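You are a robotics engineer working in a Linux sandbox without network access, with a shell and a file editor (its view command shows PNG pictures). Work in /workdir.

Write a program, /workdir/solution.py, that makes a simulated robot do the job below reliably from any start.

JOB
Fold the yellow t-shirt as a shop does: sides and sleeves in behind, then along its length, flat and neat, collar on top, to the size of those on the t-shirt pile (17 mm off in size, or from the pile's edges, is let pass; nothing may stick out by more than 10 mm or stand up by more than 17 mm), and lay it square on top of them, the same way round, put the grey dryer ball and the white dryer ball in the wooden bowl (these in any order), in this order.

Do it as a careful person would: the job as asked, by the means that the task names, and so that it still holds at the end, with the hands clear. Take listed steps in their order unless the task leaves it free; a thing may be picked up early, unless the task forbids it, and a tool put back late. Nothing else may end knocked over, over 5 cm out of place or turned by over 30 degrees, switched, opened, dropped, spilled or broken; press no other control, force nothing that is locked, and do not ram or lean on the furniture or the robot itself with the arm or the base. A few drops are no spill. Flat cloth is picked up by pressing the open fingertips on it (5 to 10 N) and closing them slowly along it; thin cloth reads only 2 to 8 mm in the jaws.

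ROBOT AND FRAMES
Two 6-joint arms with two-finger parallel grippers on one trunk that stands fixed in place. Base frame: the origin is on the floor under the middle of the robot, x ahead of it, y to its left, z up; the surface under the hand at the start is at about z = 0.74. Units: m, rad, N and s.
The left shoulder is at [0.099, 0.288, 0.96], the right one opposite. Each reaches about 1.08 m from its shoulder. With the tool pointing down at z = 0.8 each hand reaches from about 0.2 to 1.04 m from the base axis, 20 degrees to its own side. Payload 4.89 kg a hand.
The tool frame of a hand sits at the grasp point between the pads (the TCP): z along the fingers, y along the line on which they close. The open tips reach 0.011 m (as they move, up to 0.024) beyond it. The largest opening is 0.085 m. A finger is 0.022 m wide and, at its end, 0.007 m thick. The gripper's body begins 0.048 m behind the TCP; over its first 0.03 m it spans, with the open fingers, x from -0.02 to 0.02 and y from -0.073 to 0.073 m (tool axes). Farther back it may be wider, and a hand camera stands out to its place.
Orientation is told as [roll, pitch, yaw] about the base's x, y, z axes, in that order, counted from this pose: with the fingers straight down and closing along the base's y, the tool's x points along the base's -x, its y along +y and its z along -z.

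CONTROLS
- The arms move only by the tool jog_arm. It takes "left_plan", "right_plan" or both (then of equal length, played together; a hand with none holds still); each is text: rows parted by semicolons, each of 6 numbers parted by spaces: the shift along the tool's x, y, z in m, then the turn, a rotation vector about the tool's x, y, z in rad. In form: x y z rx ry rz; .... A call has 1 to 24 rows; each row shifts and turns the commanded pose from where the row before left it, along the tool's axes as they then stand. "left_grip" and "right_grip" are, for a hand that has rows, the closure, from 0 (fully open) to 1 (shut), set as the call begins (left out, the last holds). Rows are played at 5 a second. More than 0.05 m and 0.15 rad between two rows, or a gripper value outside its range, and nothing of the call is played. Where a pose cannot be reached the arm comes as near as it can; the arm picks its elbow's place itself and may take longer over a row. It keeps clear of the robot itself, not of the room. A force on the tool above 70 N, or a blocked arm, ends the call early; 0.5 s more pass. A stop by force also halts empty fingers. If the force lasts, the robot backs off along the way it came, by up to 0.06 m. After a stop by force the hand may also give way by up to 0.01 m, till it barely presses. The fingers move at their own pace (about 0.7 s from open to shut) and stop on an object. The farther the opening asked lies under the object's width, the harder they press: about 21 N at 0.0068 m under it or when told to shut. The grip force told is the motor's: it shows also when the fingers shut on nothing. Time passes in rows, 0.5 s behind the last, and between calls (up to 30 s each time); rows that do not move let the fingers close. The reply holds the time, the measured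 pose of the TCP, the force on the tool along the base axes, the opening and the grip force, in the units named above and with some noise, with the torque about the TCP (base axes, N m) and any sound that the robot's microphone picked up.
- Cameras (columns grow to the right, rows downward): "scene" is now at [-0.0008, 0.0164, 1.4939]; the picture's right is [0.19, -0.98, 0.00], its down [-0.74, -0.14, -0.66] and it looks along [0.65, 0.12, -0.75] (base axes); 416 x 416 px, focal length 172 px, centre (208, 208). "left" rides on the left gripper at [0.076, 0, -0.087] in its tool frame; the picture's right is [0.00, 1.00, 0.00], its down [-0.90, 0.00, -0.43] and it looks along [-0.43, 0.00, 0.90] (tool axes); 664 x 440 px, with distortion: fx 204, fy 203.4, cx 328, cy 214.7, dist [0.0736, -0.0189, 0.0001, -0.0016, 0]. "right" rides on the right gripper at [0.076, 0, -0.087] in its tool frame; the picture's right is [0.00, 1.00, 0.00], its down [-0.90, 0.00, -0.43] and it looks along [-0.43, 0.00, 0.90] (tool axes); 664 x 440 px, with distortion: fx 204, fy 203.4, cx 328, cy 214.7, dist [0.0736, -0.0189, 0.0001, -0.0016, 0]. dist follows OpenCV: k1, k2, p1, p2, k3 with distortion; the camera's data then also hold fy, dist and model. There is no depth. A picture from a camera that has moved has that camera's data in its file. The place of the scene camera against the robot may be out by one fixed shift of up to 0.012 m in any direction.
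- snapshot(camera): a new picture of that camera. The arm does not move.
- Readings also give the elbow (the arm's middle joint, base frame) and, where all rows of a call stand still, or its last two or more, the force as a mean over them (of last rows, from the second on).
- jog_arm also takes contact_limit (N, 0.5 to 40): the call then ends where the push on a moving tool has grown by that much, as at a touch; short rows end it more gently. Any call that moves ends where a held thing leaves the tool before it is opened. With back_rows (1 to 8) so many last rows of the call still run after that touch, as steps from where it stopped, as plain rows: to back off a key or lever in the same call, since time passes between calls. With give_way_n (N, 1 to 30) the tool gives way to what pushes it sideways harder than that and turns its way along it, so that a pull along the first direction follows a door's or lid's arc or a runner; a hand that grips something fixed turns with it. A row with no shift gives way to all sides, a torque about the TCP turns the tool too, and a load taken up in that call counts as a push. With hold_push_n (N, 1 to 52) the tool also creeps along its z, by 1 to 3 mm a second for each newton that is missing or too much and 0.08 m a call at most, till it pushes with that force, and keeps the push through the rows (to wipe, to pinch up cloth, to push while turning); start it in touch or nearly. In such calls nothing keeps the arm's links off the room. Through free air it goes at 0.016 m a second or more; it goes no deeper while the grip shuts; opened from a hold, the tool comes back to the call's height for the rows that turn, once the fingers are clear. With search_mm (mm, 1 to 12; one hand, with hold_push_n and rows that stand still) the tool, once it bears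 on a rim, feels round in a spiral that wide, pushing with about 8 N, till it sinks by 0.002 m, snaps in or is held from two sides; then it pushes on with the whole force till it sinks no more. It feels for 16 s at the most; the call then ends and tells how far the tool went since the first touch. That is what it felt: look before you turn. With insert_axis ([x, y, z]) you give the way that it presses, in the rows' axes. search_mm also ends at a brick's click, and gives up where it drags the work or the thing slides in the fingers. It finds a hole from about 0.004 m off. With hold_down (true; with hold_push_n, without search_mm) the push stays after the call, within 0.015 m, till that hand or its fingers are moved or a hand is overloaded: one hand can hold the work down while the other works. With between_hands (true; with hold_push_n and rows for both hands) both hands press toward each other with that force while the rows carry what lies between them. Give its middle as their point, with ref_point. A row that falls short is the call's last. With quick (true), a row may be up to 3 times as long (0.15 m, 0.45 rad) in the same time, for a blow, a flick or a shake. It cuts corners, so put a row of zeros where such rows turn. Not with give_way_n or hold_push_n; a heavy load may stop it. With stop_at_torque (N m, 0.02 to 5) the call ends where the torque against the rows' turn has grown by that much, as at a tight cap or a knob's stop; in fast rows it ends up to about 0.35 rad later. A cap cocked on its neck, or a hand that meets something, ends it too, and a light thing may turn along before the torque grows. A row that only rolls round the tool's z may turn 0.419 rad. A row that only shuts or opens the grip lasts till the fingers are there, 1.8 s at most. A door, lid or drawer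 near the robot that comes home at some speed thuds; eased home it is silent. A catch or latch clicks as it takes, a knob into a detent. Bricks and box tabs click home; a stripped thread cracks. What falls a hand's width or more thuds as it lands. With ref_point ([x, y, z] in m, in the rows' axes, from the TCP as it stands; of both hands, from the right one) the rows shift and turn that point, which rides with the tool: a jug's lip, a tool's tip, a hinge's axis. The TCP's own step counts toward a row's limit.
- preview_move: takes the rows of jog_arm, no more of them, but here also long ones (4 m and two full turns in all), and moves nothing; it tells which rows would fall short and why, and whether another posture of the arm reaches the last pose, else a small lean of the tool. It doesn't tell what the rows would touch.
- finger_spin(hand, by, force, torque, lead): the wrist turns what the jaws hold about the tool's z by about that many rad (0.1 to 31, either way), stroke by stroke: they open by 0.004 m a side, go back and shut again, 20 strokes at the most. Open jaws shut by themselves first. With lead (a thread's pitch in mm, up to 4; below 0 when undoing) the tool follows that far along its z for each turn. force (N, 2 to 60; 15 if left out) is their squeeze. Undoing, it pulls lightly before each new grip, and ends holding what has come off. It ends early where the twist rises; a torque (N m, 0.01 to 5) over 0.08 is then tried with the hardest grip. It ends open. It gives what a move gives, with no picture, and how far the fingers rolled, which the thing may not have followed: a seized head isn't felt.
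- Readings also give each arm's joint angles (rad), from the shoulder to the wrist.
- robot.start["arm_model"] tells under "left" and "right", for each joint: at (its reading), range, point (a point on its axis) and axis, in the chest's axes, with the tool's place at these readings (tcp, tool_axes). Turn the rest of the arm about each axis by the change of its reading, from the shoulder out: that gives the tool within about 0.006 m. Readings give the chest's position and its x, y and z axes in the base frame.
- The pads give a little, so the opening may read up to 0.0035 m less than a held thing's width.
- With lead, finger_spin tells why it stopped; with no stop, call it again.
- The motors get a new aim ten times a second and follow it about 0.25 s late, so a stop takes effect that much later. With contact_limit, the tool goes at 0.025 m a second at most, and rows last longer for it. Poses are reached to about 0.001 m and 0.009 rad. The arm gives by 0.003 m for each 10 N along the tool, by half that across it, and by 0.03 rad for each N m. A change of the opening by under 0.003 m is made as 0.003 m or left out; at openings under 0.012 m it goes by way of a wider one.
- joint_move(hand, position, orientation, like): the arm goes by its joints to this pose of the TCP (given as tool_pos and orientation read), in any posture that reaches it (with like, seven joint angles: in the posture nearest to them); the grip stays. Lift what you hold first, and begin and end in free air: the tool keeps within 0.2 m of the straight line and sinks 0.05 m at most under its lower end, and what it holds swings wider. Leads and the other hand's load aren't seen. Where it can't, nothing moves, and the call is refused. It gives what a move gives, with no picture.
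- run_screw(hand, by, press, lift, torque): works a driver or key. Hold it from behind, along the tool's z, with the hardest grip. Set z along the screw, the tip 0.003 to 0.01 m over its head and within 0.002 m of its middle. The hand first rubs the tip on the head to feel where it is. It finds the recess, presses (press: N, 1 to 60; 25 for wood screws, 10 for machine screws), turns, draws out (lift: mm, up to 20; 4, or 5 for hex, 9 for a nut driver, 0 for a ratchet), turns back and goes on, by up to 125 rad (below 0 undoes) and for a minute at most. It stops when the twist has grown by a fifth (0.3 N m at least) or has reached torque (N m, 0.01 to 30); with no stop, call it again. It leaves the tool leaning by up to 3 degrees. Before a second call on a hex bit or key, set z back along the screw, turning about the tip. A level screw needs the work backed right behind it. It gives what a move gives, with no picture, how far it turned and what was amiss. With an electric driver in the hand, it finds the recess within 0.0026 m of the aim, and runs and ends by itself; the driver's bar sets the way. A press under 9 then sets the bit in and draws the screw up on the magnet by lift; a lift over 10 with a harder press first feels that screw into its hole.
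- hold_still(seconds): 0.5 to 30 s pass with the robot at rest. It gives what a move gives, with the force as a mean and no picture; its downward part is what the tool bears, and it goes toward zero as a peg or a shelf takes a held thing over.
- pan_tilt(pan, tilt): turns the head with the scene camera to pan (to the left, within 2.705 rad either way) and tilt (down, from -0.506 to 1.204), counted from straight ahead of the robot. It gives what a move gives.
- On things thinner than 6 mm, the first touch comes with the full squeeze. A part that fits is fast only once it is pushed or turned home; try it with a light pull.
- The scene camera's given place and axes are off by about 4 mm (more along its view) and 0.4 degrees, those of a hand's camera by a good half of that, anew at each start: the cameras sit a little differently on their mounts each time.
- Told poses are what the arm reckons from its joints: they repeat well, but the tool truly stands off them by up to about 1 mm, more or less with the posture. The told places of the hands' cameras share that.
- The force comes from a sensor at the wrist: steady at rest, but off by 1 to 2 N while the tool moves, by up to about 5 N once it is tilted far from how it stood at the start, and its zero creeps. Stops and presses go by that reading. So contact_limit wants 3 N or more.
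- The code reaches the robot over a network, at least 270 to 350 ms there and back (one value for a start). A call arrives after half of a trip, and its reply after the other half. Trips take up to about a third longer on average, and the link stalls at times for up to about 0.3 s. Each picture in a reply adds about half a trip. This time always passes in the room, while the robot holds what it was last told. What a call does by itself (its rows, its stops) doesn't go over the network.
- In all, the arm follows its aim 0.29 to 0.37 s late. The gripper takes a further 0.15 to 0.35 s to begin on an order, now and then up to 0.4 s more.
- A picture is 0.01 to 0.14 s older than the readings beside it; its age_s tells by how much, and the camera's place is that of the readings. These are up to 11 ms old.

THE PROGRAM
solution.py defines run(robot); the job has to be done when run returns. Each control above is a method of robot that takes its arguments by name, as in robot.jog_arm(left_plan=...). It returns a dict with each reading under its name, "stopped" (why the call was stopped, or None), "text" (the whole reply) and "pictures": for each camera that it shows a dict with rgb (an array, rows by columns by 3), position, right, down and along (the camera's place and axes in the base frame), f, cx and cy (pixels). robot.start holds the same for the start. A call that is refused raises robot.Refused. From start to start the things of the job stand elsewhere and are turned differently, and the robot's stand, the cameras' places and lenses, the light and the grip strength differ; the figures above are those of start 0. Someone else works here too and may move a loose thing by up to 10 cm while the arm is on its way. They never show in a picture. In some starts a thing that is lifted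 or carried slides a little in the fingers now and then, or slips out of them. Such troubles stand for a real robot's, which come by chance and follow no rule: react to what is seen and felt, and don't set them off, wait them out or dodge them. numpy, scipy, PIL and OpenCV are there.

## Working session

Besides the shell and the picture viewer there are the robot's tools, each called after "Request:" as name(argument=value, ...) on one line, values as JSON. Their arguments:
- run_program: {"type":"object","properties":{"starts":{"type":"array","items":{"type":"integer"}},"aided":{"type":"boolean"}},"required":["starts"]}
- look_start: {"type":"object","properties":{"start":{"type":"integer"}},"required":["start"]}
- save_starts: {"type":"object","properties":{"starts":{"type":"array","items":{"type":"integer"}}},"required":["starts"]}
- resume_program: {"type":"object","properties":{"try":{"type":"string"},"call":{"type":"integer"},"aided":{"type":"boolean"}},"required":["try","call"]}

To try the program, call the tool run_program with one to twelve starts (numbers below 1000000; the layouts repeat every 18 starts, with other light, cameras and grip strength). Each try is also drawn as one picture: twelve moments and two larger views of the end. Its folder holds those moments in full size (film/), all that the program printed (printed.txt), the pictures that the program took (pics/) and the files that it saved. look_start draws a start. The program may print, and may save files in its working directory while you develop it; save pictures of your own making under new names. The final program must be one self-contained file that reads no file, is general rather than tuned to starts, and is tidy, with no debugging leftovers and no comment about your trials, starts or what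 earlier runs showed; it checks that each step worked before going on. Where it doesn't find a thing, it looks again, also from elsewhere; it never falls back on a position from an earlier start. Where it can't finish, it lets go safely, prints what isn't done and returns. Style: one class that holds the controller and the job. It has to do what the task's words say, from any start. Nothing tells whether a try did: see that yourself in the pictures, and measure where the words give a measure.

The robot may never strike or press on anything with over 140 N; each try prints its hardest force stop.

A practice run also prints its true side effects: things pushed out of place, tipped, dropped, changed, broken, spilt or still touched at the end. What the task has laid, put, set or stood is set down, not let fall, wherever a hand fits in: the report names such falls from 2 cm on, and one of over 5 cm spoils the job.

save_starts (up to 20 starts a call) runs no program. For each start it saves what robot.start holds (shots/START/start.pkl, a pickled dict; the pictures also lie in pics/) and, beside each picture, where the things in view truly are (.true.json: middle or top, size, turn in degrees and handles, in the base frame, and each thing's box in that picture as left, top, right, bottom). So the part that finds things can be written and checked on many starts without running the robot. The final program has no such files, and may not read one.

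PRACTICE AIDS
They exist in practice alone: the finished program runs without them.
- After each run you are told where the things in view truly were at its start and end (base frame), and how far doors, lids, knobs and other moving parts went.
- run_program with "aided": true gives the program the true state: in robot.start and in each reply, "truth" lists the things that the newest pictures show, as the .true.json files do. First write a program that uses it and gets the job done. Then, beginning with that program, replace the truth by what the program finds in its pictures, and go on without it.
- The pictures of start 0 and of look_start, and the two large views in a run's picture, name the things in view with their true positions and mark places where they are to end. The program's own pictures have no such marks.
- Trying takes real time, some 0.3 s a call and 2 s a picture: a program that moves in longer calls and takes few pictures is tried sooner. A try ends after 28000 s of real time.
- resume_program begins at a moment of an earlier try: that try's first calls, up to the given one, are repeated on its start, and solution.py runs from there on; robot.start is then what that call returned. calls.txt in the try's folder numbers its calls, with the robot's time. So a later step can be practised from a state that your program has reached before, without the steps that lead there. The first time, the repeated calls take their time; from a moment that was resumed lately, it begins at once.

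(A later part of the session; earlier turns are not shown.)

```bash
cd /workdir; cat src/c_cloth.py
```

```text
    # ---- Seeing the shirt ----

    def outline(self, picture, middle, height=0.005):
        """The yellow shirt's outline in a picture, or None."""
        view, clear, origin = self.top_view(picture, middle, 0.5, height)
        hue, saturation, value = cv2.split(cv2.cvtColor(cv2.GaussianBlur(view, (0, 0), 1.0), cv2.COLOR_RGB2HSV))
        yellow = (hue >= 20) & (hue <= 38) & (saturation > 95) & (value > 50)
        red = ((hue < 11) | (hue > 172)) & (saturation > 110) & (value > 70)
        mask = cv2.morphologyEx(yellow.astype(np.uint8), cv2.MORPH_OPEN, np.ones((3, 3), np.uint8))
        loop = max(cv2.findContours(mask, cv2.RETR_EXTERNAL, cv2.CHAIN_APPROX_NONE)[0], key=cv2.contourArea, default=None)
        if loop is None or cv2.contourArea(loop) * CELL ** 2 < 0.004:
            return None
        inside = cv2.drawContours(np.zeros_like(mask), [loop], -1, 1, -1)
        points = origin + loop[:, 0, ::-1] * CELL
        edge, normals = resampled(np.mean([np.roll(points, k, 0) for k in range(-2, 3)], 0), 0.003)
        return SimpleNamespace(
            edge=edge, normals=normals, area=inside.sum() * CELL ** 2, middle=origin + np.argwhere(inside).mean(0) * CELL,
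            shows_print=(red & (inside > 0)).sum() * CELL ** 2 > 0.0006,
            whole=clear[cv2.dilate(inside, np.ones((5, 5), np.uint8)) > 0].all())

    def see_shirt(self, expected, margin=0.04, height=0.005, hand=None):
        """The shirt's whole outline, looked for round the expected points, and then farther out."""
        for _ in range(4):
            region = (np.asarray(expected)[:, None] + margin * heading(np.arange(8) * np.pi / 4)).reshape(-1, 2)
            shirt = self.outline(self.look(region, hand), region.mean(0), height)
            if shirt and shirt.whole:
                return shirt
            expected, margin = (shirt.edge[::4], 0.07) if shirt else (expected, margin + 0.08)
        raise Halted('the yellow t-shirt is not in sight')

    @staticmethod
    def corners(edge, reach=8):
        """Indices of an outline's convex corners, and the directions in which they point."""
        back, forth = unit(edge - np.roll(edge, reach, 0)), unit(np.roll(edge, -reach, 0) - edge)
        bend = np.arctan2(dot(left_of(back), forth), dot(back, forth))
        peak = (bend > min(0.5, bend.max() - 1e-6)) & (bend >= np.max([np.roll(bend, k) for k in range(-reach, reach + 1)], 0))
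        return np.flatnonzero(peak), unit(back - forth)[peak]

    def fit_pattern(self, shirt):
        """Lay the flat shirt's pattern, a little sheared if need be, on as much of the outline as it matches.

        Adds place (pattern point -> table), score (about the matched length) and miss (for each pattern point).
        """
        maps = []
        for (i, own), (j, its), extra in itertools.product(zip(*self.corners(shirt.edge)), zip(*self.corners(self.pattern)),
                                                           (-0.4, -0.13, 0.13, 0.4)):
            x = heading(angle_of(its) - angle_of(own) + extra)
            turn = np.array([x, left_of(x)])
            maps.append(np.vstack([turn, self.pattern[j] - (shirt.edge[i] - shirt.middle) @ turn]))
        maps, normals = np.array(maps), shirt.normals[::3]
        points = np.c_[shirt.edge[::3] - shirt.middle, np.ones(len(normals))]
        for width in np.r_[np.geomspace(0.04, 0.01, 12), np.full(4, 0.01)]:
            at = points @ maps
            cell = np.clip(np.rint(at / 0.004).astype(int) + [120, 45], 0, 240)
            near = self.nearest_in_pattern[cell[..., 0], cell[..., 1]]
            off, way = at - self.pattern[near], self.pattern_normals[near]
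            weight = np.exp(-dot(off, off) / width ** 2) * (dot(normals @ maps[:, :2], way) > 0.75)
            x = unit(maps[:, 0] - left_of(maps[:, 1]))
            strain = (maps[:, :2] - np.stack([x, left_of(x)], 1)).reshape(-1, 4)
            score = 0.009 * (weight.sum(1) - 2 * (dot(off, way) > 0.025).sum(1)) - 2 * dot(strain, strain)
            slopes = (points[:, :, None] * way[:, :, None]).reshape(len(maps), -1, 6)
            weighted = (slopes * weight[..., None]).transpose(0, 2, 1)
            pull = weighted @ dot(off, way)[..., None] + 0.03 * np.c_[strain, np.zeros((len(maps), 2))][..., None]
            maps = maps - np.linalg.solve(weighted @ slopes + np.diag([0.03] * 4 + [0.3] * 2), pull).reshape(-1, 3, 2)
            maps = maps[np.argsort(-score)[:max(len(maps) * 4 // 5, 4)]]
        back, origin = np.linalg.inv(maps[0, :2]), maps[0, 2]
        shirt.place = lambda point: shirt.middle + (np.asarray(point) - origin) @ back
        shirt.score, shirt.across, shirt.along = score.max(), unit(back[0]), unit(back[1])
        shirt.miss = cKDTree(shirt.edge).query(shirt.place(self.pattern))[0]
        return shirt

    def shows(self, shirt, point, radius=0.05):
        """The share of the pattern round one of its points that the outline matches."""
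        return (shirt.miss[norm(self.pattern - point) < radius] < 0.012).mean()

    @staticmethod
    def edge_along(shirt, point, way):
        """The place nearest to a point where the outline crosses the line from it along a direction."""
        offset = shirt.edge - point
        rank = np.abs(offset @ left_of(way)) + 0.02 * np.abs(offset @ way) + (shirt.normals @ way < 0.1)
        return point + way * (offset[rank.argmin()] @ way)

    @staticmethod
    def tip_pinch(shirt, index, depth=0.02):
        """A pinch just inside a tip of the outline, closing across it."""
        tip = shirt.edge[index]
        inward = unit(shirt.edge[norm(shirt.edge - tip) < 0.04].mean(0) - tip - 0.002 * shirt.normals[index])
        return Pinch(tip + depth * inward, left_of(inward))

    # ---- Handling cloth ----

    def plan_handling(self, pinches, stations, opening=GATHER):
        """The best choice of hands and wrist turns for pinching cloth and taking it along stations."""
        best = None
        for hands, flips in itertools.product(itertools.permutations(HANDS, len(pinches)),
                                              itertools.product((0, np.pi), repeat=len(pinches))):
            wanted, leans = {}, {}
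            for hand, pinch, flip in zip(hands, pinches, flips):
                outward = angle_of(pinch.point - self.arms[hand].base[:2])
                yaw = outward + wrapped(angle_of(pinch.across) - np.pi / 2 + flip - outward)
                wanted[hand] = np.r_[pinch.point, self.table + self.surface(pinch.point), yaw, pinch.lean]
                leans[hand] = np.arange(-7, 8)[:, None] * 0.1 * left_of(pinch.across)
            for hand in set(HANDS) - set(hands):
                wanted[hand], leans[hand] = self.parked(hand, np.vstack([s.points for s in stations])), LEANS
            down, cost = self.settle(wanted, self.aim, opening, leans=leans)
            if down is None:
                continue
            cost = 4 * cost + 0.01 * sum(abs(wanted[hand][3] - self.aim[hand][3]) for hand in hands)
            cost += sum(max(-np.sign(self.arms[hand].base[1]) * down[hand][1] - 0.1, 0) for hand in hands)
            if cost > (best.cost if best else 1e3):
                continue
            legs = [Leg({hand: np.r_[point, self.table + s.height, down[hand][3] + s.turn,
                                     down[hand][4:] @ [heading(s.turn), left_of(heading(s.turn))] + s.lean]
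                         for hand, point in zip(hands, s.points)}, s.step, s.opening, s.rest) for s in stations]
            held = dict(down)
            for hand, pinch in zip(hands, pinches):
                held[hand] = down[hand] + np.r_[pinch.slide, 0, 0, 0, 0]
            carry, extra = self.plan(legs, held)
            if cost + extra >= (best.cost if best else 1e3):
                continue
            over = self.settle({hand: down[hand] + [0, 0, 0.09, 0, 0, 0] for hand in hands}, down, opening)[0]
            way = over and self.route(over, opening)
            descent = way and self.plan([Leg({hand: down[hand] + [0, 0, 0.02, 0, 0, 0] for hand in hands},
                                             0.045, opening, 2, True)], over)[0]
            if descent:
                best = SimpleNamespace(cost=cost + extra, hands=hands, approach=way + descent, carry=carry,
                                       opening=opening, slides={hand: p.slide for hand, p in zip(hands, pinches)})
        return best

    def surface(self, point):
        """Height over the table of what cloth lies on at a point."""
        pile = self.things.get('pile')
        on_pile = pile and (np.abs((point - pile.middle) @ np.array([pile.axis, left_of(pile.axis)]).T) < pile.half).all()
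        return pile.top - self.table if on_pile else 0.0

    def pinch_up(self, handling):
        """Press the open fingertips on the cloth and shut them along it."""
        hands, opening = handling.hands, handling.opening
        self.play(handling.approach)
        zero = {hand: self.push_up(hand) for hand in hands}
        self.shift(hands, [0, 0, -0.0195], 0.01, opening, rest=2)
        for _ in range(5):
            force = {hand: self.push_up(hand) - zero[hand] for hand in hands}
            if all(3 < f < 12 for f in force.values()):
                break
            self.shift(hands, {hand: [0, 0, (f - 6.5) * 0.0003] for hand, f in force.items()}, 0.01, opening, rest=2)
        self.shift(hands, {hand: np.r_[handling.slides[hand], (force[hand] - 9) * 0.0003] for hand in hands}, 0.007, 0.0, rest=3)
        if min(self.reply[hand + '_grip_width'] for hand in hands) < 0.0012:
            raise Halted('the fingers shut on nothing')

    def handle(self, handling):
        """Pinch, carry and let go as planned. False if the cloth had to be put down on the way."""
        try:
            self.pinch_up(handling)
            self.play(handling.carry)
            return True
        except Halted as reason:
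            print('Handling the shirt was broken off:', reason)
            self.put_down()
            return False

    def put_down(self):
        """Lower whatever the hands hold to what lies below, let go and lift the hands clear."""
        holding = [hand for hand in HANDS if self.opening[hand] == 0]
        low = [hand for hand in HANDS if hand in holding or self.aim[hand][2] < self.table + 0.1]
        for hands, height, opening in ((holding, 0.03, 0.0), (holding, 0.03, GATHER), (low, 0.14, GATHER)):
            goals = {hand: np.r_[self.aim[hand][:2], self.table + self.surface(self.aim[hand][:2]) + height, self.aim[hand][3:]]
                     for hand in hands}
            try:
                self.play(goals and self.plan([Leg(goals, 0.045, opening, 2)], self.aim)[0] or [])
            except Halted:
                continue

    @staticmethod
    def lay_stations(held, ends, way, length, drag=0.06, tilt=0.4, surface=0.0, turn=0.0):
        """Stations that lift cloth till it hangs free and lay it out behind the hands as they go one way."""
        held, ends = np.asarray(held), np.asarray(ends)
        spread, end_spread = held - held.mean(0), ends - ends.mean(0)
        if len(held) > 1:
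            turn = wrapped(angle_of(end_spread[0]) - angle_of(spread[0]))
        hang = ends.mean(0) - way * (length + drag)

        def on_way(share):
            size = norm(spread) + share * (norm(end_spread) - norm(spread))
            return held.mean(0) + share * (hang - held.mean(0)) + size[:, None] * heading(angle_of(spread) + share * turn)

        top = surface + length + 0.015
        return [Station(held, 0.04 + surface), Station(on_way(0.25), 0.75 * top, 0.25 * turn, step=0.06),
                Station(on_way(0.6), top, 0.6 * turn, step=0.06), Station(on_way(1.0), top, turn, step=0.06, rest=2),
                Station(ends - 0.05 * way, surface + 0.045, turn, tilt * way),
                Station(ends, surface + 0.004, turn, tilt * way, 0.03)]

    @staticmethod
    def leave_stations(last, way, opening=0.024, back=0.035, rise=0.004):
        """Stations that open the fingers and draw them off the cloth's edge, which they stroke flat."""
        last = last._replace(opening=opening, step=0.02)
        clear = last._replace(points=last.points + back * way, height=last.height + rise)
        return [last._replace(rest=2), clear, clear._replace(height=last.height + 0.1, step=0.045)]
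```

```bash
cd /workdir; cat src/d_exp.py; cat src/x_layouts.py; cat src/y_exp.py
```

```text
    # ---- The job ----

    def work_place(self):
        """Where the middle of the flat shirt's hem is to lie: clear of all things and between the arms."""
        places = np.array([[x, y] for x in max(self.front + 0.03, 0.28) + np.arange(0, 0.11, 0.02)
                           for y in np.arange(-0.3, 0.3, 0.01)])
        points = places[:, None] + self.pattern[::6, ::-1]
        room = np.full(len(places), 0.035)
        for thing in self.things.values():
            offset = (points - thing.middle) @ np.array([thing.axis, left_of(thing.axis)]).T
            room = np.minimum(room, (norm(np.maximum(np.abs(offset) - thing.half, 0)) - thing.radius).min(1))
        return places[np.argmax(4 * room - 0.6 * np.abs(places[:, 1]) - places[:, 0])]

    def first_of(self, options, opening=GATHER):
        for pinches, stations in options:
            handling = self.plan_handling(pinches, stations, opening)
            if handling:
                return handling
        raise Halted('the shirt is out of reach')

    def drag_out(self, shirt):
        corners, ways = self.corners(shirt.edge)
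        options = []
        end = np.array([max(self.front + 0.18, 0.4), self.hem[1] + 0.3]); way = unit([-0.12, 1])
        for index in corners[np.argsort(-(shirt.edge[corners] @ [0.8, -0.6]))]:
            tip = self.tip_pinch(shirt, index)
            for turn in (0, 0.5, -0.5, 1.0, -1.0, 1.57):
                pinch = tip._replace(across=heading(angle_of(tip.across) + turn))
                st = self.lay_stations([pinch.point], [end], way, 0.42, 0.04, 0.0)
                st[1] = st[1]._replace(points=[pinch.point], height=0.36)
                st[-1] = st[-1]._replace(height=0.015)
                options.append(([pinch], st + self.leave_stations(st[-1], way, 0.035, 0.02, 0.03)))
        self.handle(self.first_of(options))
        return np.array([end + 0.03 * way, end - 0.42 * way + 0.13 * AHEAD, end - 0.42 * way - 0.13 * AHEAD])

    def lay_forward(self, pinches, length, stretch=0.0):
        held = np.array([p.point for p in pinches]); span = norm(held[0] - held[1]) + stretch
        side = np.sign(held[0, 1] - held[1, 1]); options = []
        for x, drag in itertools.product((length + 0.0, length - 0.04), (0.06, 0.0, -0.06)):
            ends = self.hem + x * AHEAD + np.outer([side, -side], LEFT) * span / 2
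            st = self.lay_stations(held, ends, AHEAD, length, drag, 0.4)
            options.append((pinches, st + self.leave_stations(st[-1], AHEAD, 0.03, 0.025, 0.02)))
        self.handle(self.first_of(options))
        return self.hem + np.array([[-0.03, 0.2], [-0.03, -0.2], [length + 0.02, 0.25], [length + 0.02, -0.25]])

    def lay_by_ends(self, shirt):
        far = norm(shirt.edge[:, None] - shirt.edge)
        i, j = np.unravel_index(far.argmax(), far.shape)
        i = shirt.edge[:, 1].argmax(); j = far[i].argmax()
        return self.lay_forward([self.tip_pinch(shirt, i), self.tip_pinch(shirt, j)], 0.31, 0.01)

    def lay_by_shoulders(self, shirt, side):
        tip = np.argmin(norm(shirt.edge - shirt.place([side * (CUFF_TOP[0] + 0.01), CUFF_TOP[1] + 0.005])))
        other = np.argmax(shirt.edge @ unit(shirt.place([-side * 0.2, 0.3]) - shirt.place([side * 0.2, 0.33])))
        pinches = [self.tip_pinch(shirt, i, d) for i, d in ((tip, 0.02), (other, self.V['lobe']))]
        across = left_of(unit(pinches[0].point - pinches[1].point))
        return self.lay_forward([p._replace(across=across) for p in pinches], 0.31, 0.015)

    def lay_by_side(self, shirt, side):
        corner = np.argmax(shirt.edge @ unit(side * shirt.across - shirt.along))
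        top = self.edge_along(shirt, shirt.place([side * 0.135, 0.39]), shirt.along) - 0.018 * shirt.along
        pinches = [self.tip_pinch(shirt, corner), Pinch(top, shirt.across)]
        held = np.array([p.point for p in pinches]); out = side * LEFT; options = []
        for turn, drag in itertools.product((0, 0.3, 0.6), (0.05, 0.0)):
            u = heading(-side * turn); out = side * left_of(u)
            ends = self.hem + 0.2 * AHEAD + 0.137 * out + np.outer([-0.5, 0.5], u) * (norm(held[0] - held[1]) + 0.005)
            st = self.lay_stations(held, ends, out, 0.37, drag, 0.4)
            options.append((pinches, st + self.leave_stations(st[-1], out)))
        self.handle(self.first_of(options))
        return self.hem + self.pattern[::8, ::-1]

    def lay_by_hem(self, shirt):
        V = self.V; pinches = []
        for side in (1, -1):
            out = side * shirt.across; p = shirt.place([side * 0.136, 0.02])
            p = self.edge_along(shirt, p, out) - 0.02 * out
            p = self.edge_along(shirt, p, -shirt.along) + (0.014 if V['hem'] == 'v' else 0.016) * shirt.along
            pinches.append(Pinch(p, out, slide=-0.014 * out) if V['hem'] == 'v' else Pinch(p, shirt.along))
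        held = np.array([p.point + p.slide for p in pinches]); span = norm(held[0] - held[1])
        side = np.sign(held[0, 1] - held[1, 1]); apart = np.outer([side, -side], LEFT); options = []
        for drag in (0.06, 0.03, 0.0, -0.03):
            ends = self.hem + 0.016 * AHEAD + apart * span / 2
            st = self.lay_stations(held, ends, -AHEAD, 0.43, drag, 0.0 if V['spread'] else 0.4)
            if V['shake']:
                top = st[3]._replace(step=0.12, rest=0)
                st[4:4] = [top._replace(points=top.points - 0.11 * AHEAD), top, top._replace(points=top.points - 0.11 * AHEAD), top._replace(rest=3)]
            if V['spread']:
                down = st[-1]._replace(height=0.0005)
                wide = down._replace(opening=0.046, step=0.008, rest=1, points=ends + (0.017 * apart if V['hem'] == 'v' else -0.015 * AHEAD))
                st = st[:-1] + [down, wide, wide._replace(height=0.1, step=0.04, rest=0)]
            else:
                st += self.leave_stations(st[-1], -AHEAD)
            options.append((pinches, st))
        self.handle(self.first_of(options))
        return self.hem + self.pattern[::8, ::-1]

    def sleeve_fault(self, shirt, side):
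        zone = (self.pattern[:, 0] * side > 0.165)
        return shirt.miss[zone].max()

    def pull_sleeve(self, shirt, side):
        root = shirt.place([side * 0.146, 0.34]); goal = shirt.place([side * CUFF_TOP[0], CUFF_TOP[1]])
        zone = np.flatnonzero(norm(shirt.edge - root) < 0.14)
        index = zone[np.argmax(shirt.edge[zone] @ unit(goal - root + 0.03 * shirt.along))]
        pinch = self.tip_pinch(shirt, index, 0.012)
        way = unit(goal - root); end = goal - 0.008 * way
        st = [Station([pinch.point], 0.03), Station([end - 0.01 * way], 0.035, lean=0.3 * way), Station([end], 0.004, lean=0.4 * way, step=0.03)]
        handling = self.plan_handling([pinch], st + self.leave_stations(st[-1], way), 0.03)
        if handling: self.handle(handling)
        return shirt.place(self.pattern[::8])

    def spread_shirt(self, expected):
        dragged, pulls = False, 0
        for _ in range(7):
            shirt = self.fit_pattern(self.see_shirt(expected, 0.025))
            both = lambda point, radius: min(self.shows(shirt, np.multiply(point, [side, 1]), radius) for side in (1, -1))
            hem, neck, top = both(HEM, 0.08), both(NECK_POINT, 0.05), [self.shows(shirt, (side * 0.2, 0.31), 0.09) for side in (1, -1)]
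            faults = [self.sleeve_fault(shirt, side) for side in (1, -1)]
            self.P('fit %.2f hem %.2f neck %.2f top %s area %.3f print %d' % (shirt.score, hem, neck, np.round(top, 2), shirt.area, shirt.shows_print), np.round(faults, 3))
            if shirt.score > 1.0 and hem > 0.7 and neck > 0.5 and shirt.shows_print and shirt.along @ AHEAD > 0.75:
                if faults[1] < 0.022 or pulls >= self.V['pulls']:
                    return shirt
                expected, pulls = self.pull_sleeve(shirt, -1), pulls + 1
            elif shirt.score > 0.6 and hem > 0.7:
                expected = self.lay_by_hem(shirt)
            elif shirt.score > 0.5 and max(top) > 0.7:
                expected = (self.lay_by_side if self.V['side'] else self.lay_by_shoulders)(shirt, (1, -1)[np.argmax(top)]); self.V['side'] = False
            elif dragged:
                expected, dragged = self.lay_by_ends(shirt), False
            else:
                expected, dragged = self.drag_out(shirt), True
        raise Halted('the shirt could not be spread flat')

    def side_line(self, shirt, ends, out):
        """The two ends of a line moved onto the outline's straight edge that runs near it."""
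        along = unit(ends[1] - ends[0]); s, d = (shirt.edge - ends[0]) @ along, (shirt.edge - ends[0]) @ out
        keep = (s > 0.02) & (s < norm(ends[1] - ends[0]) - 0.02) & (np.abs(d) < 0.06) & (shirt.normals @ out > 0.5)
        line = np.polyfit(s[keep], d[keep], 1)
        for _ in range(5):
            line = np.polyfit(s[keep], d[keep], 1, w=1 / np.hypot(1, (d[keep] - np.polyval(line, s[keep])) / 0.003))
        self.P('   line', np.round(np.polyval(line, [0, 0.4]), 4), 'dev', np.round(np.percentile(d[keep] - np.polyval(line, s[keep]), [0, 100]), 4))
        return ends + np.outer(np.polyval(line, [0, norm(ends[1] - ends[0])]), out)

    def fold_side(self, shirt, line, out):
        V = self.V; along = unit(line[1] - line[0])
        P = np.array([self.edge_along(shirt, line[0], -along) + 0.014 * along, self.edge_along(shirt, line[1], along) - 0.02 * along])
        E = P - V['short'] * out; options = []
        for tilt in (V['tilt'], 0.3, 0.0):
            st = [Station(P - 0.025 * out, 0.03), Station(P - 0.09 * out, 0.125), Station(P - 0.16 * out, 0.15, rest=1),
                  Station(E - 0.05 * out, 0.04, lean=tilt * out, step=0.035), Station(E, 0.004, lean=tilt * out, step=0.025)]
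            options.append(([Pinch(p, out) for p in P], st + self.leave_stations(st[-1], out, 0.022, 0.035, 0.004)))
        self.handle(self.first_of(options, V['gather']))

    def fold_sides(self, shirt):
        half = 0.097
        right, left = (shirt.place([[side * half, 0.0], [side * half, 0.425]]) for side in (1, -1))
        right, left = sorted([right, left], key=lambda line: line[0, 1])
        v = left_of(unit(left[1] - left[0]))
        region = np.vstack([right, shirt.edge[(shirt.edge - right[0]) @ v > 0]])
        self.fold_side(shirt, right, -v)
        shirt = self.see_shirt(region, 0.025)
        right = self.side_line(shirt, right, -v)
        v = left_of(unit(right[1] - right[0])); left = right + 0.191 * v
        self.fold_side(shirt, left, v)
        shirt = self.see_shirt(np.vstack([right, left]), 0.04)
        right, left = self.side_line(shirt, right, -v), self.side_line(shirt, left, v)
        self.P('   widths', np.round(norm(right - left), 4))
        return shirt, right, left

    def fold_onto_pile(self, shirt, right, left):
        V = self.V; axis = (right + left) / 2; u = unit(axis[1] - axis[0]); v = left_of(u)
        s = (shirt.edge - axis[0]) @ u
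        hem = np.median(s[(shirt.normals @ u < -0.8) & (s < 0.1)]); self.P('   length', round(s.max() - hem, 4))
        middle = axis[0] + u * ((hem + s.max()) / 2 + 0.002)
        P = np.array([self.edge_along(shirt, middle + 0.09 * w, w) - 0.016 * w for w in (v, -v)])
        pile = self.things['pile']; pu = pile.axis; pv = left_of(pu); options = []
        E = pile.middle - pu * (pile.half[0] - 0.018) + np.outer([1, -1], pv) * (norm(P[0] - P[1]) + 0.002) / 2
        h = pile.top - self.table
        for tilt, drag in itertools.product((V['tilt3'], 0.0), (V['drag3'], 0.0, -0.03)):
            st = self.lay_stations(P, E, -pu, 0.21, drag, tilt, h)
            st[0], st[1] = Station(P, 0.04, step=0.03), Station(P, 0.24, step=0.04)
            st[2:4] = [x._replace(step=0.04) for x in st[2:4]]
            st[4], st[5] = st[4]._replace(step=0.03), st[5]._replace(step=0.02, height=h + 0.006)
            options.append(([Pinch(p, u, V['out'] * w) for p, w in zip(P, (v, -v))], st + self.leave_stations(st[-1], -pu, 0.03, 0.04, 0.006)))
        self.handle(self.first_of(options, V['gather3']))
        box = pile.middle + np.array([a * pu * 0.115 + b * pv * 0.095 for a in (1, -1) for b in (1, -1)])
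        self.see_shirt(box, 0.06, h + 0.015)

LAYOUTS = {(494, 420): (0, 0.3, 0.03, (0.662, 0.4), (0.473, -0.317, 0.0), [(0.778, -0.198), (0.672, -0.347)]), (354, 384): (1, 0.19, 0.03, (0.628, 0.461), (0.367, -0.388, 6), [(0.479, -0.232), (0.608, -0.27)]), (611, 424): (2, 0.44, -0.02, (0.843, 0.452), (0.606, -0.427, 6.0), [(0.925, -0.195), (0.864, -0.4)]), (321, 374): (3, 0.19, -0.07, (0.542, 0.274), (0.379, -0.399, 2.0), [(0.693, -0.32), (0.641, -0.406)]), (574, 255): (4, 0.4, -0.08, (0.796, 0.45), (0.574, -0.441, -4.0), [(0.782, -0.323), (0.837, -0.48)]), (651, 487): (5, 0.48, 0.08, (0.896, 0.532), (0.65, -0.3, 0), [(0.928, -0.128), (0.901, -0.276)]), (354, 476): (6, 0.19, 0.03, (0.592, 0.304), (0.358, -0.367, 4.0), [(0.597, -0.302), (0.677, -0.347)]), (409, 11): (7, 0.24, -0.42, (0.577, 0.045), (0.419, -0.775, 12.0), [(0.721, -0.731), (0.624, -0.74)]), (475, 352): (8, 0.3, 0.02, (0.662, 0.345), (0.464, -0.299, 10.0), [(0.763, -0.246), (0.696, -0.382)]), (639, 383): (9, 0.45, -0.07, (0.843, 0.313), (0.62, -0.427, -9.0), [(0.948, -0.212), (0.889, -0.429)]), (592, 344): (10, 0.4, -0.07, (0.784, 0.364), (0.563, -0.463, -2.0), [(0.855, -0.326), (0.767, -0.392)]), (578, 351): (11, 0.4, -0.03, (0.744, 0.371), (0.576, -0.378, 0.0), [(0.875, -0.294), (0.771, -0.487)]), (477, 449): (12, 0.29, 0.03, (0.694, 0.431), (0.456, -0.371, 0.0), [(0.694, -0.265), (0.758, -0.379)]), (610, -50): (13, 0.45, -0.42, (0.851, 0.019), (0.62, -0.8, 0), [(0.812, -0.723), (0.809, -0.824)]), (616, 309): (14, 0.44, -0.01, (0.839, 0.501), (0.623, -0.435, -4.0), [(0.788, -0.236), (0.906, -0.439)]), (473, 453): (15, 0.29, 0.03, (0.678, 0.358), (0.457, -0.317, 1.0), [(0.725, -0.271), (0.676, -0.406)]), (545, 489): (16, 0.35, 0.06, (0.742, 0.362), (0.516, -0.314, 0.0), [(0.84, -0.097), (0.728, -0.309)]),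 (735, 302): (17, 0.54, 0.0, (0.96, 0.426), (0.723, -0.332, -3.0), [(0.923, -0.341), (0.916, -0.441)])}

import os, re, time
class Exp(ShirtJob):
    def P(self, *a): print(*a, file=self.out, flush=True)
    def jog(self, rows, opening, options):
        try: super().jog(rows, opening, options)
        finally:
            L = self.reply
            self.P('[%.0f] t %s n%d o%.3f' % (time.time()-self.t0, L['time_s'], len(next(iter(rows.values()))), opening), (L['stopped'] or '')[:70],
                   *[f"|{h[0]} {np.round(self.aim[h], 3).tolist()} F{L[h+'_wrist_force'][2]} w{L[h+'_grip_width']}" for h in rows], *[l[:200] for l in L['text'].split('\n') if 'short by' in l])
    def look(self, region, hand=None):
        pic = super().look(region, hand)
        self.shots += 1; self.last_hand = self.robot.last
        return pic
    def pair(self):
        h = self.last_hand; right = self.frame[h][1][:, 1]
        for d in (0.09, -0.09):
            goal = {h: self.aim[h] + np.r_[d*right, 0, 0, 0]}
            way = self.plan([Leg(goal, 0.1, JAW, 1, True)], self.aim)[0]
            if way:
                self.play(way); self.P('PAIR'); return self.robot.snapshot(camera=h)
    def fold_side(self, *a): self.pair(); super().fold_side(*a)
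    def fold_onto_pile(self, *a): self.pair(); super().fold_onto_pile(*a); self.pair()
    def setup(self, start):
        self.t0 = time.time(); self.shots = 0
        C = [t for t in self.robot.start['truth'] if t['name'] == 'yellow t-shirt'][0]['centre']
        n, self.front, yc, bowl, pile, balls = min(LAYOUTS.items(), key=lambda kv: np.hypot(kv[0][0]-C[0]*1000, kv[0][1]-C[1]*1000))[1]
        self.things = {'bowl': Thing(np.array(bowl), AHEAD, np.zeros(2), 0.074, 0.788),
                       'pile': Thing(np.array(pile[:2]), heading(np.radians(pile[2])), np.array([0.1145, 0.0945]), 0.0, 0.782)}
        for k, b in zip(('grey', 'white'), balls): self.things[k] = Thing(np.array(b), AHEAD, np.zeros(2), 0.03, 0.795)
        self.hem = self.work_place(); self.V = VARIANTS[start]; self.P('layout', n, 'hem', self.hem, self.V)
        return np.array(C[:2]) + 0.13*heading(np.arange(8)*np.pi/4)
    def side_view(self):
        pile = self.things['pile']; p = pile.middle + [0, 0.13]
        for hand in HANDS:
            goals = self.settle({hand: np.r_[p, self.table+0.12, -np.pi/2, 0, 0.9], HANDS[hand == 'left']: self.parked(HANDS[hand == 'left'], p)}, self.aim, JAW)[0]
            way = goals and self.route(goals, JAW)
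            if way:
                self.play(way); self.shift([hand], [0, 0, 0], 0.1, JAW); return self.robot.snapshot(camera=hand)
    def push_test(self):
        pile = self.things['pile']; p = pile.middle - left_of(pile.axis)*0.125 + 0.03*pile.axis
        goals = self.settle({'right': np.r_[p, self.table+0.12, 0, 0, 0], 'left': self.parked('left', p)}, self.aim, 0.0)[0]
        self.play(self.route(goals, 0.0)); self.shift(['right'], [0, 0, -0.115], 0.04, 0.0)
        try: self.shift(['right'], np.r_[left_of(pile.axis)*0.065, 0], 0.01, 0.0, contact_limit=15)
        except Halted as e: self.P('push', e)
        self.P(self.reply['right_wrist_force'])
        self.shift(['right'], np.r_[-left_of(pile.axis)*0.02, 0], 0.02, 0.0); self.shift(['right'], [0, 0, 0.12], 0.04, 0.0)
        self.look(pile.middle + 0.17*heading(np.arange(8)*np.pi/4))
    def job(self, start):
        try:
            shirt = self.spread_shirt(self.setup(start))
            self.fold_onto_pile(*self.fold_sides(shirt))
        except Halted as e: self.P('HALT', e)
        if self.V['push']: self.push_test()
class Spy:
    def __init__(s, robot, out): s.r = robot; s.out = out; s.start = robot.start; s.Refused = robot.Refused
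    def __getattr__(s, k): return getattr(s.r, k)
    def snapshot(s, camera):
        r = s.r.snapshot(camera=camera); s.last = camera
        for t in r.get('truth', []):
            if t['name'] == 'yellow t-shirt': print('  PIC', camera, 'top', t['top_z'], 'own', t['own_corners'], 'neck', t['neck'], 'corners', t['corners'], file=s.out, flush=True)
            if 'folded' in t['name']: print('      ', t['name'], t['centre'], t['yaw'], file=s.out, flush=True)
        return r
STARTS = [0, 18, 12, 30, 16, 34, 15, 33, 11, 17, 6, 4]
VARIANTS = {s: dict(side=False, lobe=0.02, pulls=0, hem='vvu'[i % 3], spread=i % 2 == 0, shake=False,
                    tilt=(0.7, 0.35)[i//2 % 2], gather=(0.04, 0.03)[i//4 % 2], short=(0.015, 0.012)[i//4 % 2],
                    tilt3=(0.55, 0.25)[i % 2], drag3=0.03, out=(0.2, 0.4)[i//2 % 2], gather3=(0.045, 0.035)[i//4 % 2], push=False) for i, s in enumerate(STARTS)}
def run(robot):
    out = open('log.txt', 'w'); c = Exp(Spy(robot, out)); c.out = out
    try: c.job(int(re.findall(r'\d+', os.getcwd())[-1]))
    except Exception:
        import traceback; c.P(traceback.format_exc())
```

```bash
cd /workdir; cat mock.py; cat stereo.py; cat stages.py; cat lib.py; cat ortho.py; cat endpics.py; cat lg.sh; ls runs | tail -30; ls shots/0 shots/0/pics; cat shots/0/pics/*scene*.json
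```

```text
import sys, pickle, json, glob, time, numpy as np, cv2
src=open(sys.argv[1] if len(sys.argv)>2 else 'solution.py').read(); exec(src)
from ortho import load
from lastpics import hand_pics
class Mock:
    class Refused(Exception): pass
    def __init__(s,n):
        s.start=pickle.load(open(f'shots/{n%18}/start.pkl','rb')); T={}
        for f in glob.glob(f'shots/{n%18}/pics/*.true.json'):
            d=json.load(open(f)); d=d if isinstance(d,list) else d.get('things',d)
            for t in d: T.setdefault(t['name'],t)
        s.start['truth']=list(T.values()); s.T=T; s.t=0
        s.pose={h:(np.array(s.start[h+'_tool_pos']),Rotation.from_euler('xyz',s.start[h+'_orientation']).as_matrix()@TOOL_DOWN) for h in HANDS}
        s.w=dict.fromkeys(HANDS,0.085); s.poly=None
    def jog_arm(s,**k):
        n=0
        for h in HANDS:
            if h+'_plan' in k:
                rows=np.array([[float(v) for v in r.split()] for r in k[h+'_plan'].split(';')]); assert n in (0,len(rows)) and len(rows)<=24; n=len(rows)
                f=3 if k.get('quick') else 1
                assert norm(rows[:,:3]).max()<=0.05*f and norm(rows[:,3:]).max()<=0.15*f,(norm(rows[:,:3]).max(),norm(rows[:,3:]).max())
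                p,R=s.pose[h]
                for r in rows: p=p+R@r[:3]; R=R@Rotation.from_rotvec(r[3:]).as_matrix()
                s.pose[h]=p,R
                if h+'_grip' in k: s.w[h]=max(0.004,0.085*(1-k[h+'_grip']))
        s.t+=0.2*n+0.9; out=dict(stopped=None,text='',time_s=round(s.t,1))
        for h in HANDS:
            p,R=s.pose[h]; low=p[2]-ShirtJob.finger_drop(R,s.w[h])
            out.update({h+'_tool_pos':p.tolist(),h+'_orientation':Rotation.from_matrix(R@TOOL_DOWN).as_euler('xyz').tolist(),h+'_wrist_force':[0,0,round(max(0,(0.7425-low)/0.0003),1)],h+'_grip_width':round(s.w[h],4)})
        return out
    def snapshot(s,camera):
        pic=dict(s.start['pictures'][camera]); R0=Rotation.from_euler('xyz',s.start[camera+'_orientation']).as_matrix()@TOOL_DOWN; p,R=s.pose[camera]
        pic['position']=p+R@R0.T@(np.array(pic['position'])-s.start[camera+'_tool_pos'])
        for a in ('right','down','along'): pic[a]=R@R0.T@np.array(pic[a])
        im=np.zeros_like(pic['rgb']); im[:]=(120,135,150)
        for poly,col in s.poly:
            cv2.fillPoly(im,[np.int32(project(pic,np.c_[poly,np.full(len(poly),0.745)])*8)],col,cv2.LINE_AA,3)
        pic['rgb']=im; s.t+=0.6; s.last=camera
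        return dict(pictures={camera:pic})
Y=(215,200,70)
class M(Exp):
    def real(s,k,run='010',start=55):
        pic=load(hand_pics(f'runs/{run}_start{start}')[k]); return s.outline(pic,[0.45,0.15]).edge
    def put(s,e,red=None): s.robot.poly=[(e,Y)]+([(red+0.025*heading(np.arange(12)*np.pi/6),(220,60,60))] if red is not None else [])
    def setup(s,n):
        r=super().setup(n); e=s.real(0); s.put(e-e.mean(0)+r.mean(0)); return r
    def drag_out(s,sh):
        r=super().drag_out(sh); e=s.real(1,start=30); e=e[e[:,1]<0.44]; e=e-e[e[:,1].argmax()]; s.put(e@[heading(0.12),left_of(heading(0.12))]+r[0]); return r
    def lay_by_ends(s,sh):
        r=super().lay_by_ends(sh); s.put(s.real(2)-[0.62,0.03]+s.hem+[0.31,0]); return r
    def lay_by_side(s,sh,side):
        r=super().lay_by_side(sh,side); s.put(s.hem+s.pattern[:,::-1],s.hem+[0.28,0]); return r
    def lay_by_shoulders(s,sh,side):
        r=super().lay_by_shoulders(sh,side); s.put(s.real(3)-[0.62,0.03]+s.hem+[0.33,0]); return r
    def lay_by_hem(s,sh):
        r=super().lay_by_hem(sh); e=s.real(4); s.put((e-[0.735,0.06])*[-1,1]+s.hem,s.hem+[0.28,0]); return r
    def pull_sleeve(s,sh,side):
        r=super().pull_sleeve(sh,side); s.put(s.hem+s.pattern[:,::-1],s.hem+[0.28,0]); return r
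    def fold_side(s,sh,line,out):
        super().fold_side(sh,line,out); e=s.robot.poly[0][0]; s.put(e-np.maximum((e-line[0])@out+0.003,0)[:,None]*out)
    def first_of(s,options,opening=GATHER):
        t=time.process_time()
        for i,o in enumerate(options):
            try: h=super().first_of([o],opening); s.notes.append('%d:%s%.2f/%.1fs'%(i,''.join(x[0] for x in h.hands),h.cost,time.process_time()-t)); return h
            except Halted: pass
        s.notes.append('FAIL'); raise Halted('unreachable')
    def see_shirt(s,e,margin=0.04,height=0.005,hand=None):
        if height>0.03: s.put(e[[0,1,3,2]])
        return super().see_shirt(e,margin,height,hand)
if __name__=='__main__':
    for n in eval(sys.argv[-1]):
        VARIANTS.setdefault(n,list(VARIANTS.values())[0])
        c=M(Mock(n)); c.out=open(f'v/mock{n}.txt','w'); c.notes=[]; t=time.process_time(); c.job(n)
        print(n,c.hem,'t %.0f cpu %.0f pics %d'%(c.robot.t,time.process_time()-t,c.shots),*c.notes,[l for l in open(f'v/mock{n}.txt') if 'HALT' in l])
import sys,re,json
from lastpics import *
exec(open('src/a_head.py').read())
def heights(a,b,mid,half,z0,z1,res=0.001,sig=5):
    s=np.arange(-half,half,res); X,Y=np.meshgrid(mid[0]-s,mid[1]-s,indexing='ij')
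    def hp(p):
        g=p['rgb'].astype(np.float32).mean(2); g=np.log(g+5); return cv2.GaussianBlur(g,(0,0),0.7)-cv2.GaussianBlur(g,(0,0),2.5)
    A,B=hp(a),hp(b); Z=np.arange(z0,z1,0.001); C=[]; G=lambda x:cv2.GaussianBlur(x,(0,0),sig)
    for z in Z:
        P=np.dstack([X,Y,np.full_like(X,z)]); v=[]
        for p,im in ((a,A),(b,B)):
            uv=project(p,P).astype(np.float32); v.append(cv2.remap(im,uv[...,0],uv[...,1],cv2.INTER_CUBIC))
        C.append(G(v[0]*v[1])/np.sqrt(G(v[0]**2)*G(v[1]**2)+1e-12))
    C=np.array(C); H=Z[C.argmax(0)]; H=cv2.medianBlur(H.astype(np.float32),5)
    uv=project(a,np.dstack([X,Y,H])).astype(np.float32); rgb=cv2.remap(a['rgb'],uv[...,0],uv[...,1],cv2.INTER_LINEAR)
    return H,C.max(0),rgb,X,Y
def pile_of(d):
    m=re.findall(r'folded blue t-shirt \[([^\]]*)\] (\S+)',open(d+'/log.txt').read())[-1]
    return np.array(eval(m[0]))[:2],np.radians(float(m[1])+90)
def show(d,k,onpile,res=0.001):
    Hs=hand_pics(d); a,b=load(Hs[k]),load(Hs[k+1]); base=0.782 if onpile else 0.74
    v,u=np.nonzero(yellow(a['rgb'])); P=on_plane(a,np.c_[u,v][::7],base+0.01); mid=(P.max(0)+P.min(0))/2; half=0.15 if onpile else 0.24
    if onpile: mid,ang=pile_of(d)
    H,c,rgb,X,Y=heights(a,b,mid,half,base-0.005,base+0.06,res,0.005/res)
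    flat=cv2.remap(a['rgb'],*project(a,np.dstack([X,Y,np.full_like(X,base+0.014)])).astype(np.float32).transpose(2,0,1),cv2.INTER_LINEAR)
    col=cv2.applyColorMap(np.uint8(np.clip((H-base)/0.04,0,1)*255),cv2.COLORMAP_JET)[...,::-1].copy(); col[(yellow(flat)==0)|(c<0.25)]=0
    if onpile:
        u=heading(ang); box=np.array([mid+i*u*0.1145+j*left_of(u)*0.0945 for i,j in ((1,1),(1,-1),(-1,-1),(-1,1))])
        for im in (col,flat): cv2.polylines(im,[np.int32((mid+half-box)[:,::-1]/res)],True,(255,255,255) if im is col else (0,0,0),1)
    return flat,col
if __name__=='__main__':
    run=sys.argv[1]; ims=[];L=[]
    for s in eval(sys.argv[2]):
        for k,onp in eval(sys.argv[3]):
            ims+=list(show(f'runs/{run}_start{s}',k,onp,float(sys.argv[4]))); L+=['%d %d'%(s,k),'0..40mm']
    mont(ims,'v/a.png',cols=int(sys.argv[5]),labels=L)
import sys
from lastpics import *
run=sys.argv[1]; ks=eval(sys.argv[2]); D=dirs(run)
if len(sys.argv)>3: D=[f'runs/{run}_start{s}' for s in eval(sys.argv[3])]
res=float(sys.argv[4]) if len(sys.argv)>4 else 0.0022
ims=[];L=[]
for d in D:
    H=hand_pics(d)
    for k in ks:
        ims.append(crop(H[k],0.29,res) if k<len(H) else np.zeros((10,10,3),np.uint8)); L.append(d[14:]+' #%d'%k)
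mont(ims,'v/a.png',cols=len(ks)*max(1,6//len(ks)),labels=L)
import time
import numpy as np, cv2
from scipy.spatial.transform import Rotation as Rot, Slerp
R0 = np.diag([-1.0, 1.0, -1.0])
def rpy(r=0, p=0, y=0):
    return Rot.from_euler('xyz', [r, p, y]).as_matrix() @ R0
class Ctl:
    def __init__(s, robot):
        s.r = robot; s.last = robot.start
    def pose(s, h):
        return np.array(s.last[h+'_tool_pos'], float), rpy(*s.last[h+'_orientation'])
    def show(s, tag=''):
        L = s.last
        print(tag, 't', L['time_s'], L['stopped'], *[f"| {h[0]} {L[h+'_tool_pos']} {L[h+'_orientation']} F{L[h+'_wrist_force']} w{L[h+'_grip_width']} f{L[h+'_finger_force']}" for h in ('left','right')])
    def path(s, paths, grips={}, **kw):
        n = len(next(iter(paths.values())))
        for a in range(0, n, 24):
            args = dict(kw)
            for h, P in paths.items():
                p, R = s.pose(h) if a == 0 else P[a-1]
                rows = []
                for q, Q in P[a:a+24]:
                    rows.append(' '.join('%.5f' % v for v in np.r_[R.T @ (q-p), Rot.from_matrix(R.T @ Q).as_rotvec()]))
                    p, R = q, Q
                args[h+'_plan'] = '; '.join(rows)
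                if h in grips: args[h+'_grip'] = grips[h]
            s.last = s.r.jog_arm(**args)
            if s.last['stopped']: break
        return s.last
    def go(s, goals, step=0.045, turn=0.14, grips={}, nmin=1, **kw):
        n = nmin; seg = {}
        for h, (q, Q) in goals.items():
            p, R = s.pose(h)
            q = p if q is None else np.array(q, float); Q = R if Q is None else Q
            rv = Rot.from_matrix(R.T @ Q).as_rotvec()
            seg[h] = p, R, q, rv
            n = max(n, int(np.ceil(np.linalg.norm(q-p)/step)), int(np.ceil(np.linalg.norm(rv)/turn)))
        return s.path({h: [(p+(q-p)*k/n, R @ Rot.from_rotvec(rv*k/n).as_matrix()) for k in range(1, n+1)] for h, (p, R, q, rv) in seg.items()}, grips, **kw)
    def snap(s, cam):
        s.shot = s.r.snapshot(camera=cam)
        return s.shot['pictures'][cam]
def project(pic, P):
    d = np.asarray(P, float) - pic['position']
    z = d @ pic['along']; zz = np.maximum(z, 1e-3)
    x = d @ pic['right'] / zz; y = d @ pic['down'] / zz
    r2 = x*x + y*y
    ok = (z > 0.01)
    if pic.get('dist') is not None:
        k1, k2, p1, p2, k3 = pic['dist']
        ok &= r2 < 4.2
        g = 1 + k1*r2 + k2*r2**2 + k3*r2**3
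        x, y = x*g + 2*p1*x*y + p2*(r2+2*x*x), y*g + p1*(r2+2*y*y) + 2*p2*x*y
    u = np.where(ok, x*pic['f'] + pic['cx'] - 0.5, -1e4); v = np.where(ok, y*pic.get('fy', pic['f']) + pic['cy'] - 0.5, -1e4)
    return np.stack([u, v], -1)
def rays(pic, uv):
    uv = np.asarray(uv, float).reshape(-1, 2) + 0.5
    K = np.array([[pic['f'], 0, pic['cx']], [0, pic.get('fy', pic['f']), pic['cy']], [0, 0, 1]])
    D = np.asarray(pic['dist'], float) if pic.get('dist') is not None else np.zeros(5)
    n = cv2.undistortPointsIter(uv[:, None], K, D, None, None, (3, 30, 1e-6))[:, 0]
    return n[:, :1]*pic['right'] + n[:, 1:]*pic['down'] + np.asarray(pic['along'])
def on_plane(pic, uv, z):
    d = rays(pic, uv); o = np.asarray(pic['position'])
    return o + d*((z-o[2])/d[:, 2:])
def yellow(rgb):
    h = cv2.cvtColor(cv2.GaussianBlur(rgb, (0, 0), 0.8), cv2.COLOR_RGB2HSV)
    m = ((h[..., 0] >= 20) & (h[..., 0] <= 36) & (h[..., 1] > 110) & (h[..., 2] > 50)).astype(np.uint8)
    m = cv2.morphologyEx(m, cv2.MORPH_OPEN, np.ones((3, 3), np.uint8))
    n, lab, st, _ = cv2.connectedComponentsWithStats(m)
    if n < 2: return m*0
    return (lab == 1+np.argmax(st[1:, 4])).astype(np.uint8)
def tee(reply):
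    for t in reply.get('truth', []):
        if t['name'] == 'yellow t-shirt': return t
import json, pickle, numpy as np, cv2
from PIL import Image
from lib import *
def load(path):
    d=json.load(open(path.replace('.png','.json')))
    for k in ('position','right','down','along'): d[k]=np.array(d[k])
    d['rgb']=np.array(Image.open(path).convert('RGB'))
    return d
def ortho(pic,x0,x1,y0,y1,res,z=0.74,grid=0.1):
    xs=np.arange(x1,x0,-res); ys=np.arange(y1,y0,-res)
    X,Y=np.meshgrid(xs,ys,indexing='ij')
    uv=project(pic,np.stack([X,Y,np.full_like(X,z)],-1)).astype(np.float32)
    im=cv2.remap(pic['rgb'],uv[...,0],uv[...,1],cv2.INTER_CUBIC)
    if grid:
        for x in np.arange(np.ceil(x0/grid)*grid,x1,grid):
            r=int(round((x1-x)/res)); cv2.putText(im,'%.1f'%x,(0,r),0,0.35,(255,0,0))
            for y in np.arange(np.ceil(y0/grid)*grid,y1,grid):
                c=int(round((y1-y)/res)); cv2.circle(im,(c,r),1,(255,0,0),-1)
        for y in np.arange(np.ceil(y0/grid)*grid,y1,grid):
            cv2.putText(im,'%.1f'%y,(int((y1-y)/res)-10,im.shape[0]-3),0,0.3,(255,0,0))
    return im
import sys
from lastpics import *
run=sys.argv[1]; S=eval(sys.argv[2]); ks=eval(sys.argv[3]); half=float(sys.argv[4]); res=float(sys.argv[5]); ims=[];L=[]
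for s in S:
    H=hand_pics(f'runs/{run}_start{s}')
    for k in ks: ims.append(crop(H[k],half,res)); L.append('%d #%d'%(s,k%len(H)))
mont(ims,'v/a.png',cols=int(sys.argv[6]),labels=L)
#!/bin/bash
sed 's/F\[[^]]*, \([^],]*\)\]/F\1/g' runs/$1_start$2/log.txt | sed -n "$3p" | cut -c1-${4:-200}
011_start0
011_start11
011_start12
011_start15
011_start16
011_start17
011_start18
011_start30
011_start33
011_start34
011_start4
011_start6
012_start0
012_start1
012_start2
012_start3
013_start0
013_start11
013_start12
013_start15
013_start16
013_start17
013_start18
013_start30
013_start33
013_start34
013_start4
013_start6
014_start12
015_start11
shots/0:
pics
start.pkl

shots/0/pics:
000_left.json
000_left.png
000_left.true.json
000_right.json
000_right.png
000_right.true.json
000_scene.json
000_scene.png
000_scene.true.json
{"position": [-0.0008, 0.0164, 1.4939], "right": [0.1888, -0.982, 0.0], "down": [-0.7386, -0.142, -0.659], "along": [0.6472, 0.1245, -0.7521], "f": 172.1, "cx": 208.0, "cy": 208.0, "age_s": 0.021}{"time_s": 0.0, "things": [{"name": "yellow t-shirt", "centre": [0.494, 0.42, 0.766], "corners": [[0.603, 0.341, 0.747], [0.515, 0.532, 0.748], [0.379, 0.442, 0.745], [0.441, 0.334, 0.771]], "top_z": 0.813, "own_corners": [[0.513, 0.415, 0.741], [0.472, 0.468, 0.741], [0.446, 0.502, 0.745], [0.568, 0.355, 0.741]], "lies_open": 0.24, "neck": [0.48, 0.534, 0.741], "box": [125, 205, 174, 238]}, {"name": "grey dryer ball", "centre": [0.778, -0.198, 0.765], "size": [0.052, 0.049, 0.049], "yaw": -91.0, "tilt": 0, "foot_top_z": [0.74, 0.789], "box": [263, 192, 273, 201]}, {"name": "bowl", "top": [0.662, 0.4, 0.746], "size": [0.086, 0.086], "yaw": -110.0}, {"name": "white dryer ball", "centre": [0.672, -0.347, 0.765], "size": [0.052, 0.049, 0.049], "yaw": -103.0, "tilt": 0, "foot_top_z":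 [0.74, 0.789], "box": [291, 209, 302, 218]}, {"name": "folded blue t-shirt", "centre": [0.473, -0.317, 0.771], "size": [0.189, 0.229, 0.021], "yaw": -90.0, "tilt": 0, "foot_top_z": [0.761, 0.782], "box": [276, 224, 321, 269]}, {"name": "wooden bowl", "centre": [0.662, 0.4, 0.763], "size": [0.144, 0.14, 0.046], "yaw": -110.0, "tilt": 0, "foot_top_z": [0.74, 0.786], "box": [153, 186, 178, 206]}, {"name": "folded green t-shirt", "centre": [0.472, -0.326, 0.75], "size": [0.189, 0.229, 0.021], "yaw": -93.0, "tilt": 0, "foot_top_z": [0.738, 0.762], "box": [278, 244, 320, 273]}]}
```

View /workdir/start0/pics/000_scene.png

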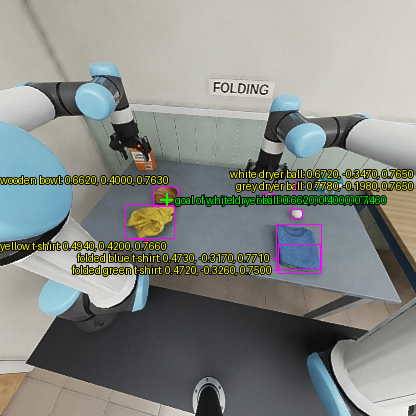

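```bash
cd /workdir; python3 stereo.py 013 '[0,12,16,15]' '[(-4,0),(-2,1)]' 0.0012 4; cat lastpics.py; ls runs/013_start0 runs/013_start0/*/ | head -80
```

```text
import sys,glob,re
from ortho import *; from mont import mont
def dirs(run): return sorted(glob.glob(f'runs/{run}_*'),key=lambda d:int(re.findall(r'\d+',d)[-1]))
def hand_pics(d): return sorted(p for p in glob.glob(d+'/pics/*.png') if 'scene' not in p and '/000_' not in p)
def crop(path,half=0.3,res=0.0015):
    pic=load(path); m=yellow(pic['rgb'])
    if m.sum()<10: return np.zeros((int(2*half/res),)*2+(3,),np.uint8)
    v,u=np.nonzero(m); P=on_plane(pic,np.c_[u,v][::7],0.745); c=(P.max(0)+P.min(0))/2
    return ortho(pic,c[0]-half,c[0]+half,c[1]-half,c[1]+half,res,0.745)
if __name__=='__main__':
    k=int(sys.argv[2]); D=dirs(sys.argv[1])
    mont([crop(hand_pics(d)[k]) for d in D],'v/a.png',cols=4,labels=[d[5:] for d in D])
runs/013_start0:
calls.txt
film
film.png
log.txt
pics
printed.txt
solution.py

runs/013_start0/film/:
00_0s.png
01_15s.png
02_22s.png
03_35s.png
04_47s.png
05_62s.png
06_70s.png
07_85s.png
08_99s.png
09_114s.png
10_124s.png
11_137s.png

runs/013_start0/pics/:
000_left.json
000_left.png
000_right.json
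000_right.png
000_scene.json
000_scene.png
002_left.json
002_left.png
013_right.json
013_right.png
024_right.json
024_right.png
035_right.json
035_right.png
037_right.json
037_right.png
047_right.json
047_right.png
049_right.json
049_right.png
059_right.json
059_right.png
061_right.json
061_right.png
072_right.json
072_right.png
074_right.json
074_right.png
```

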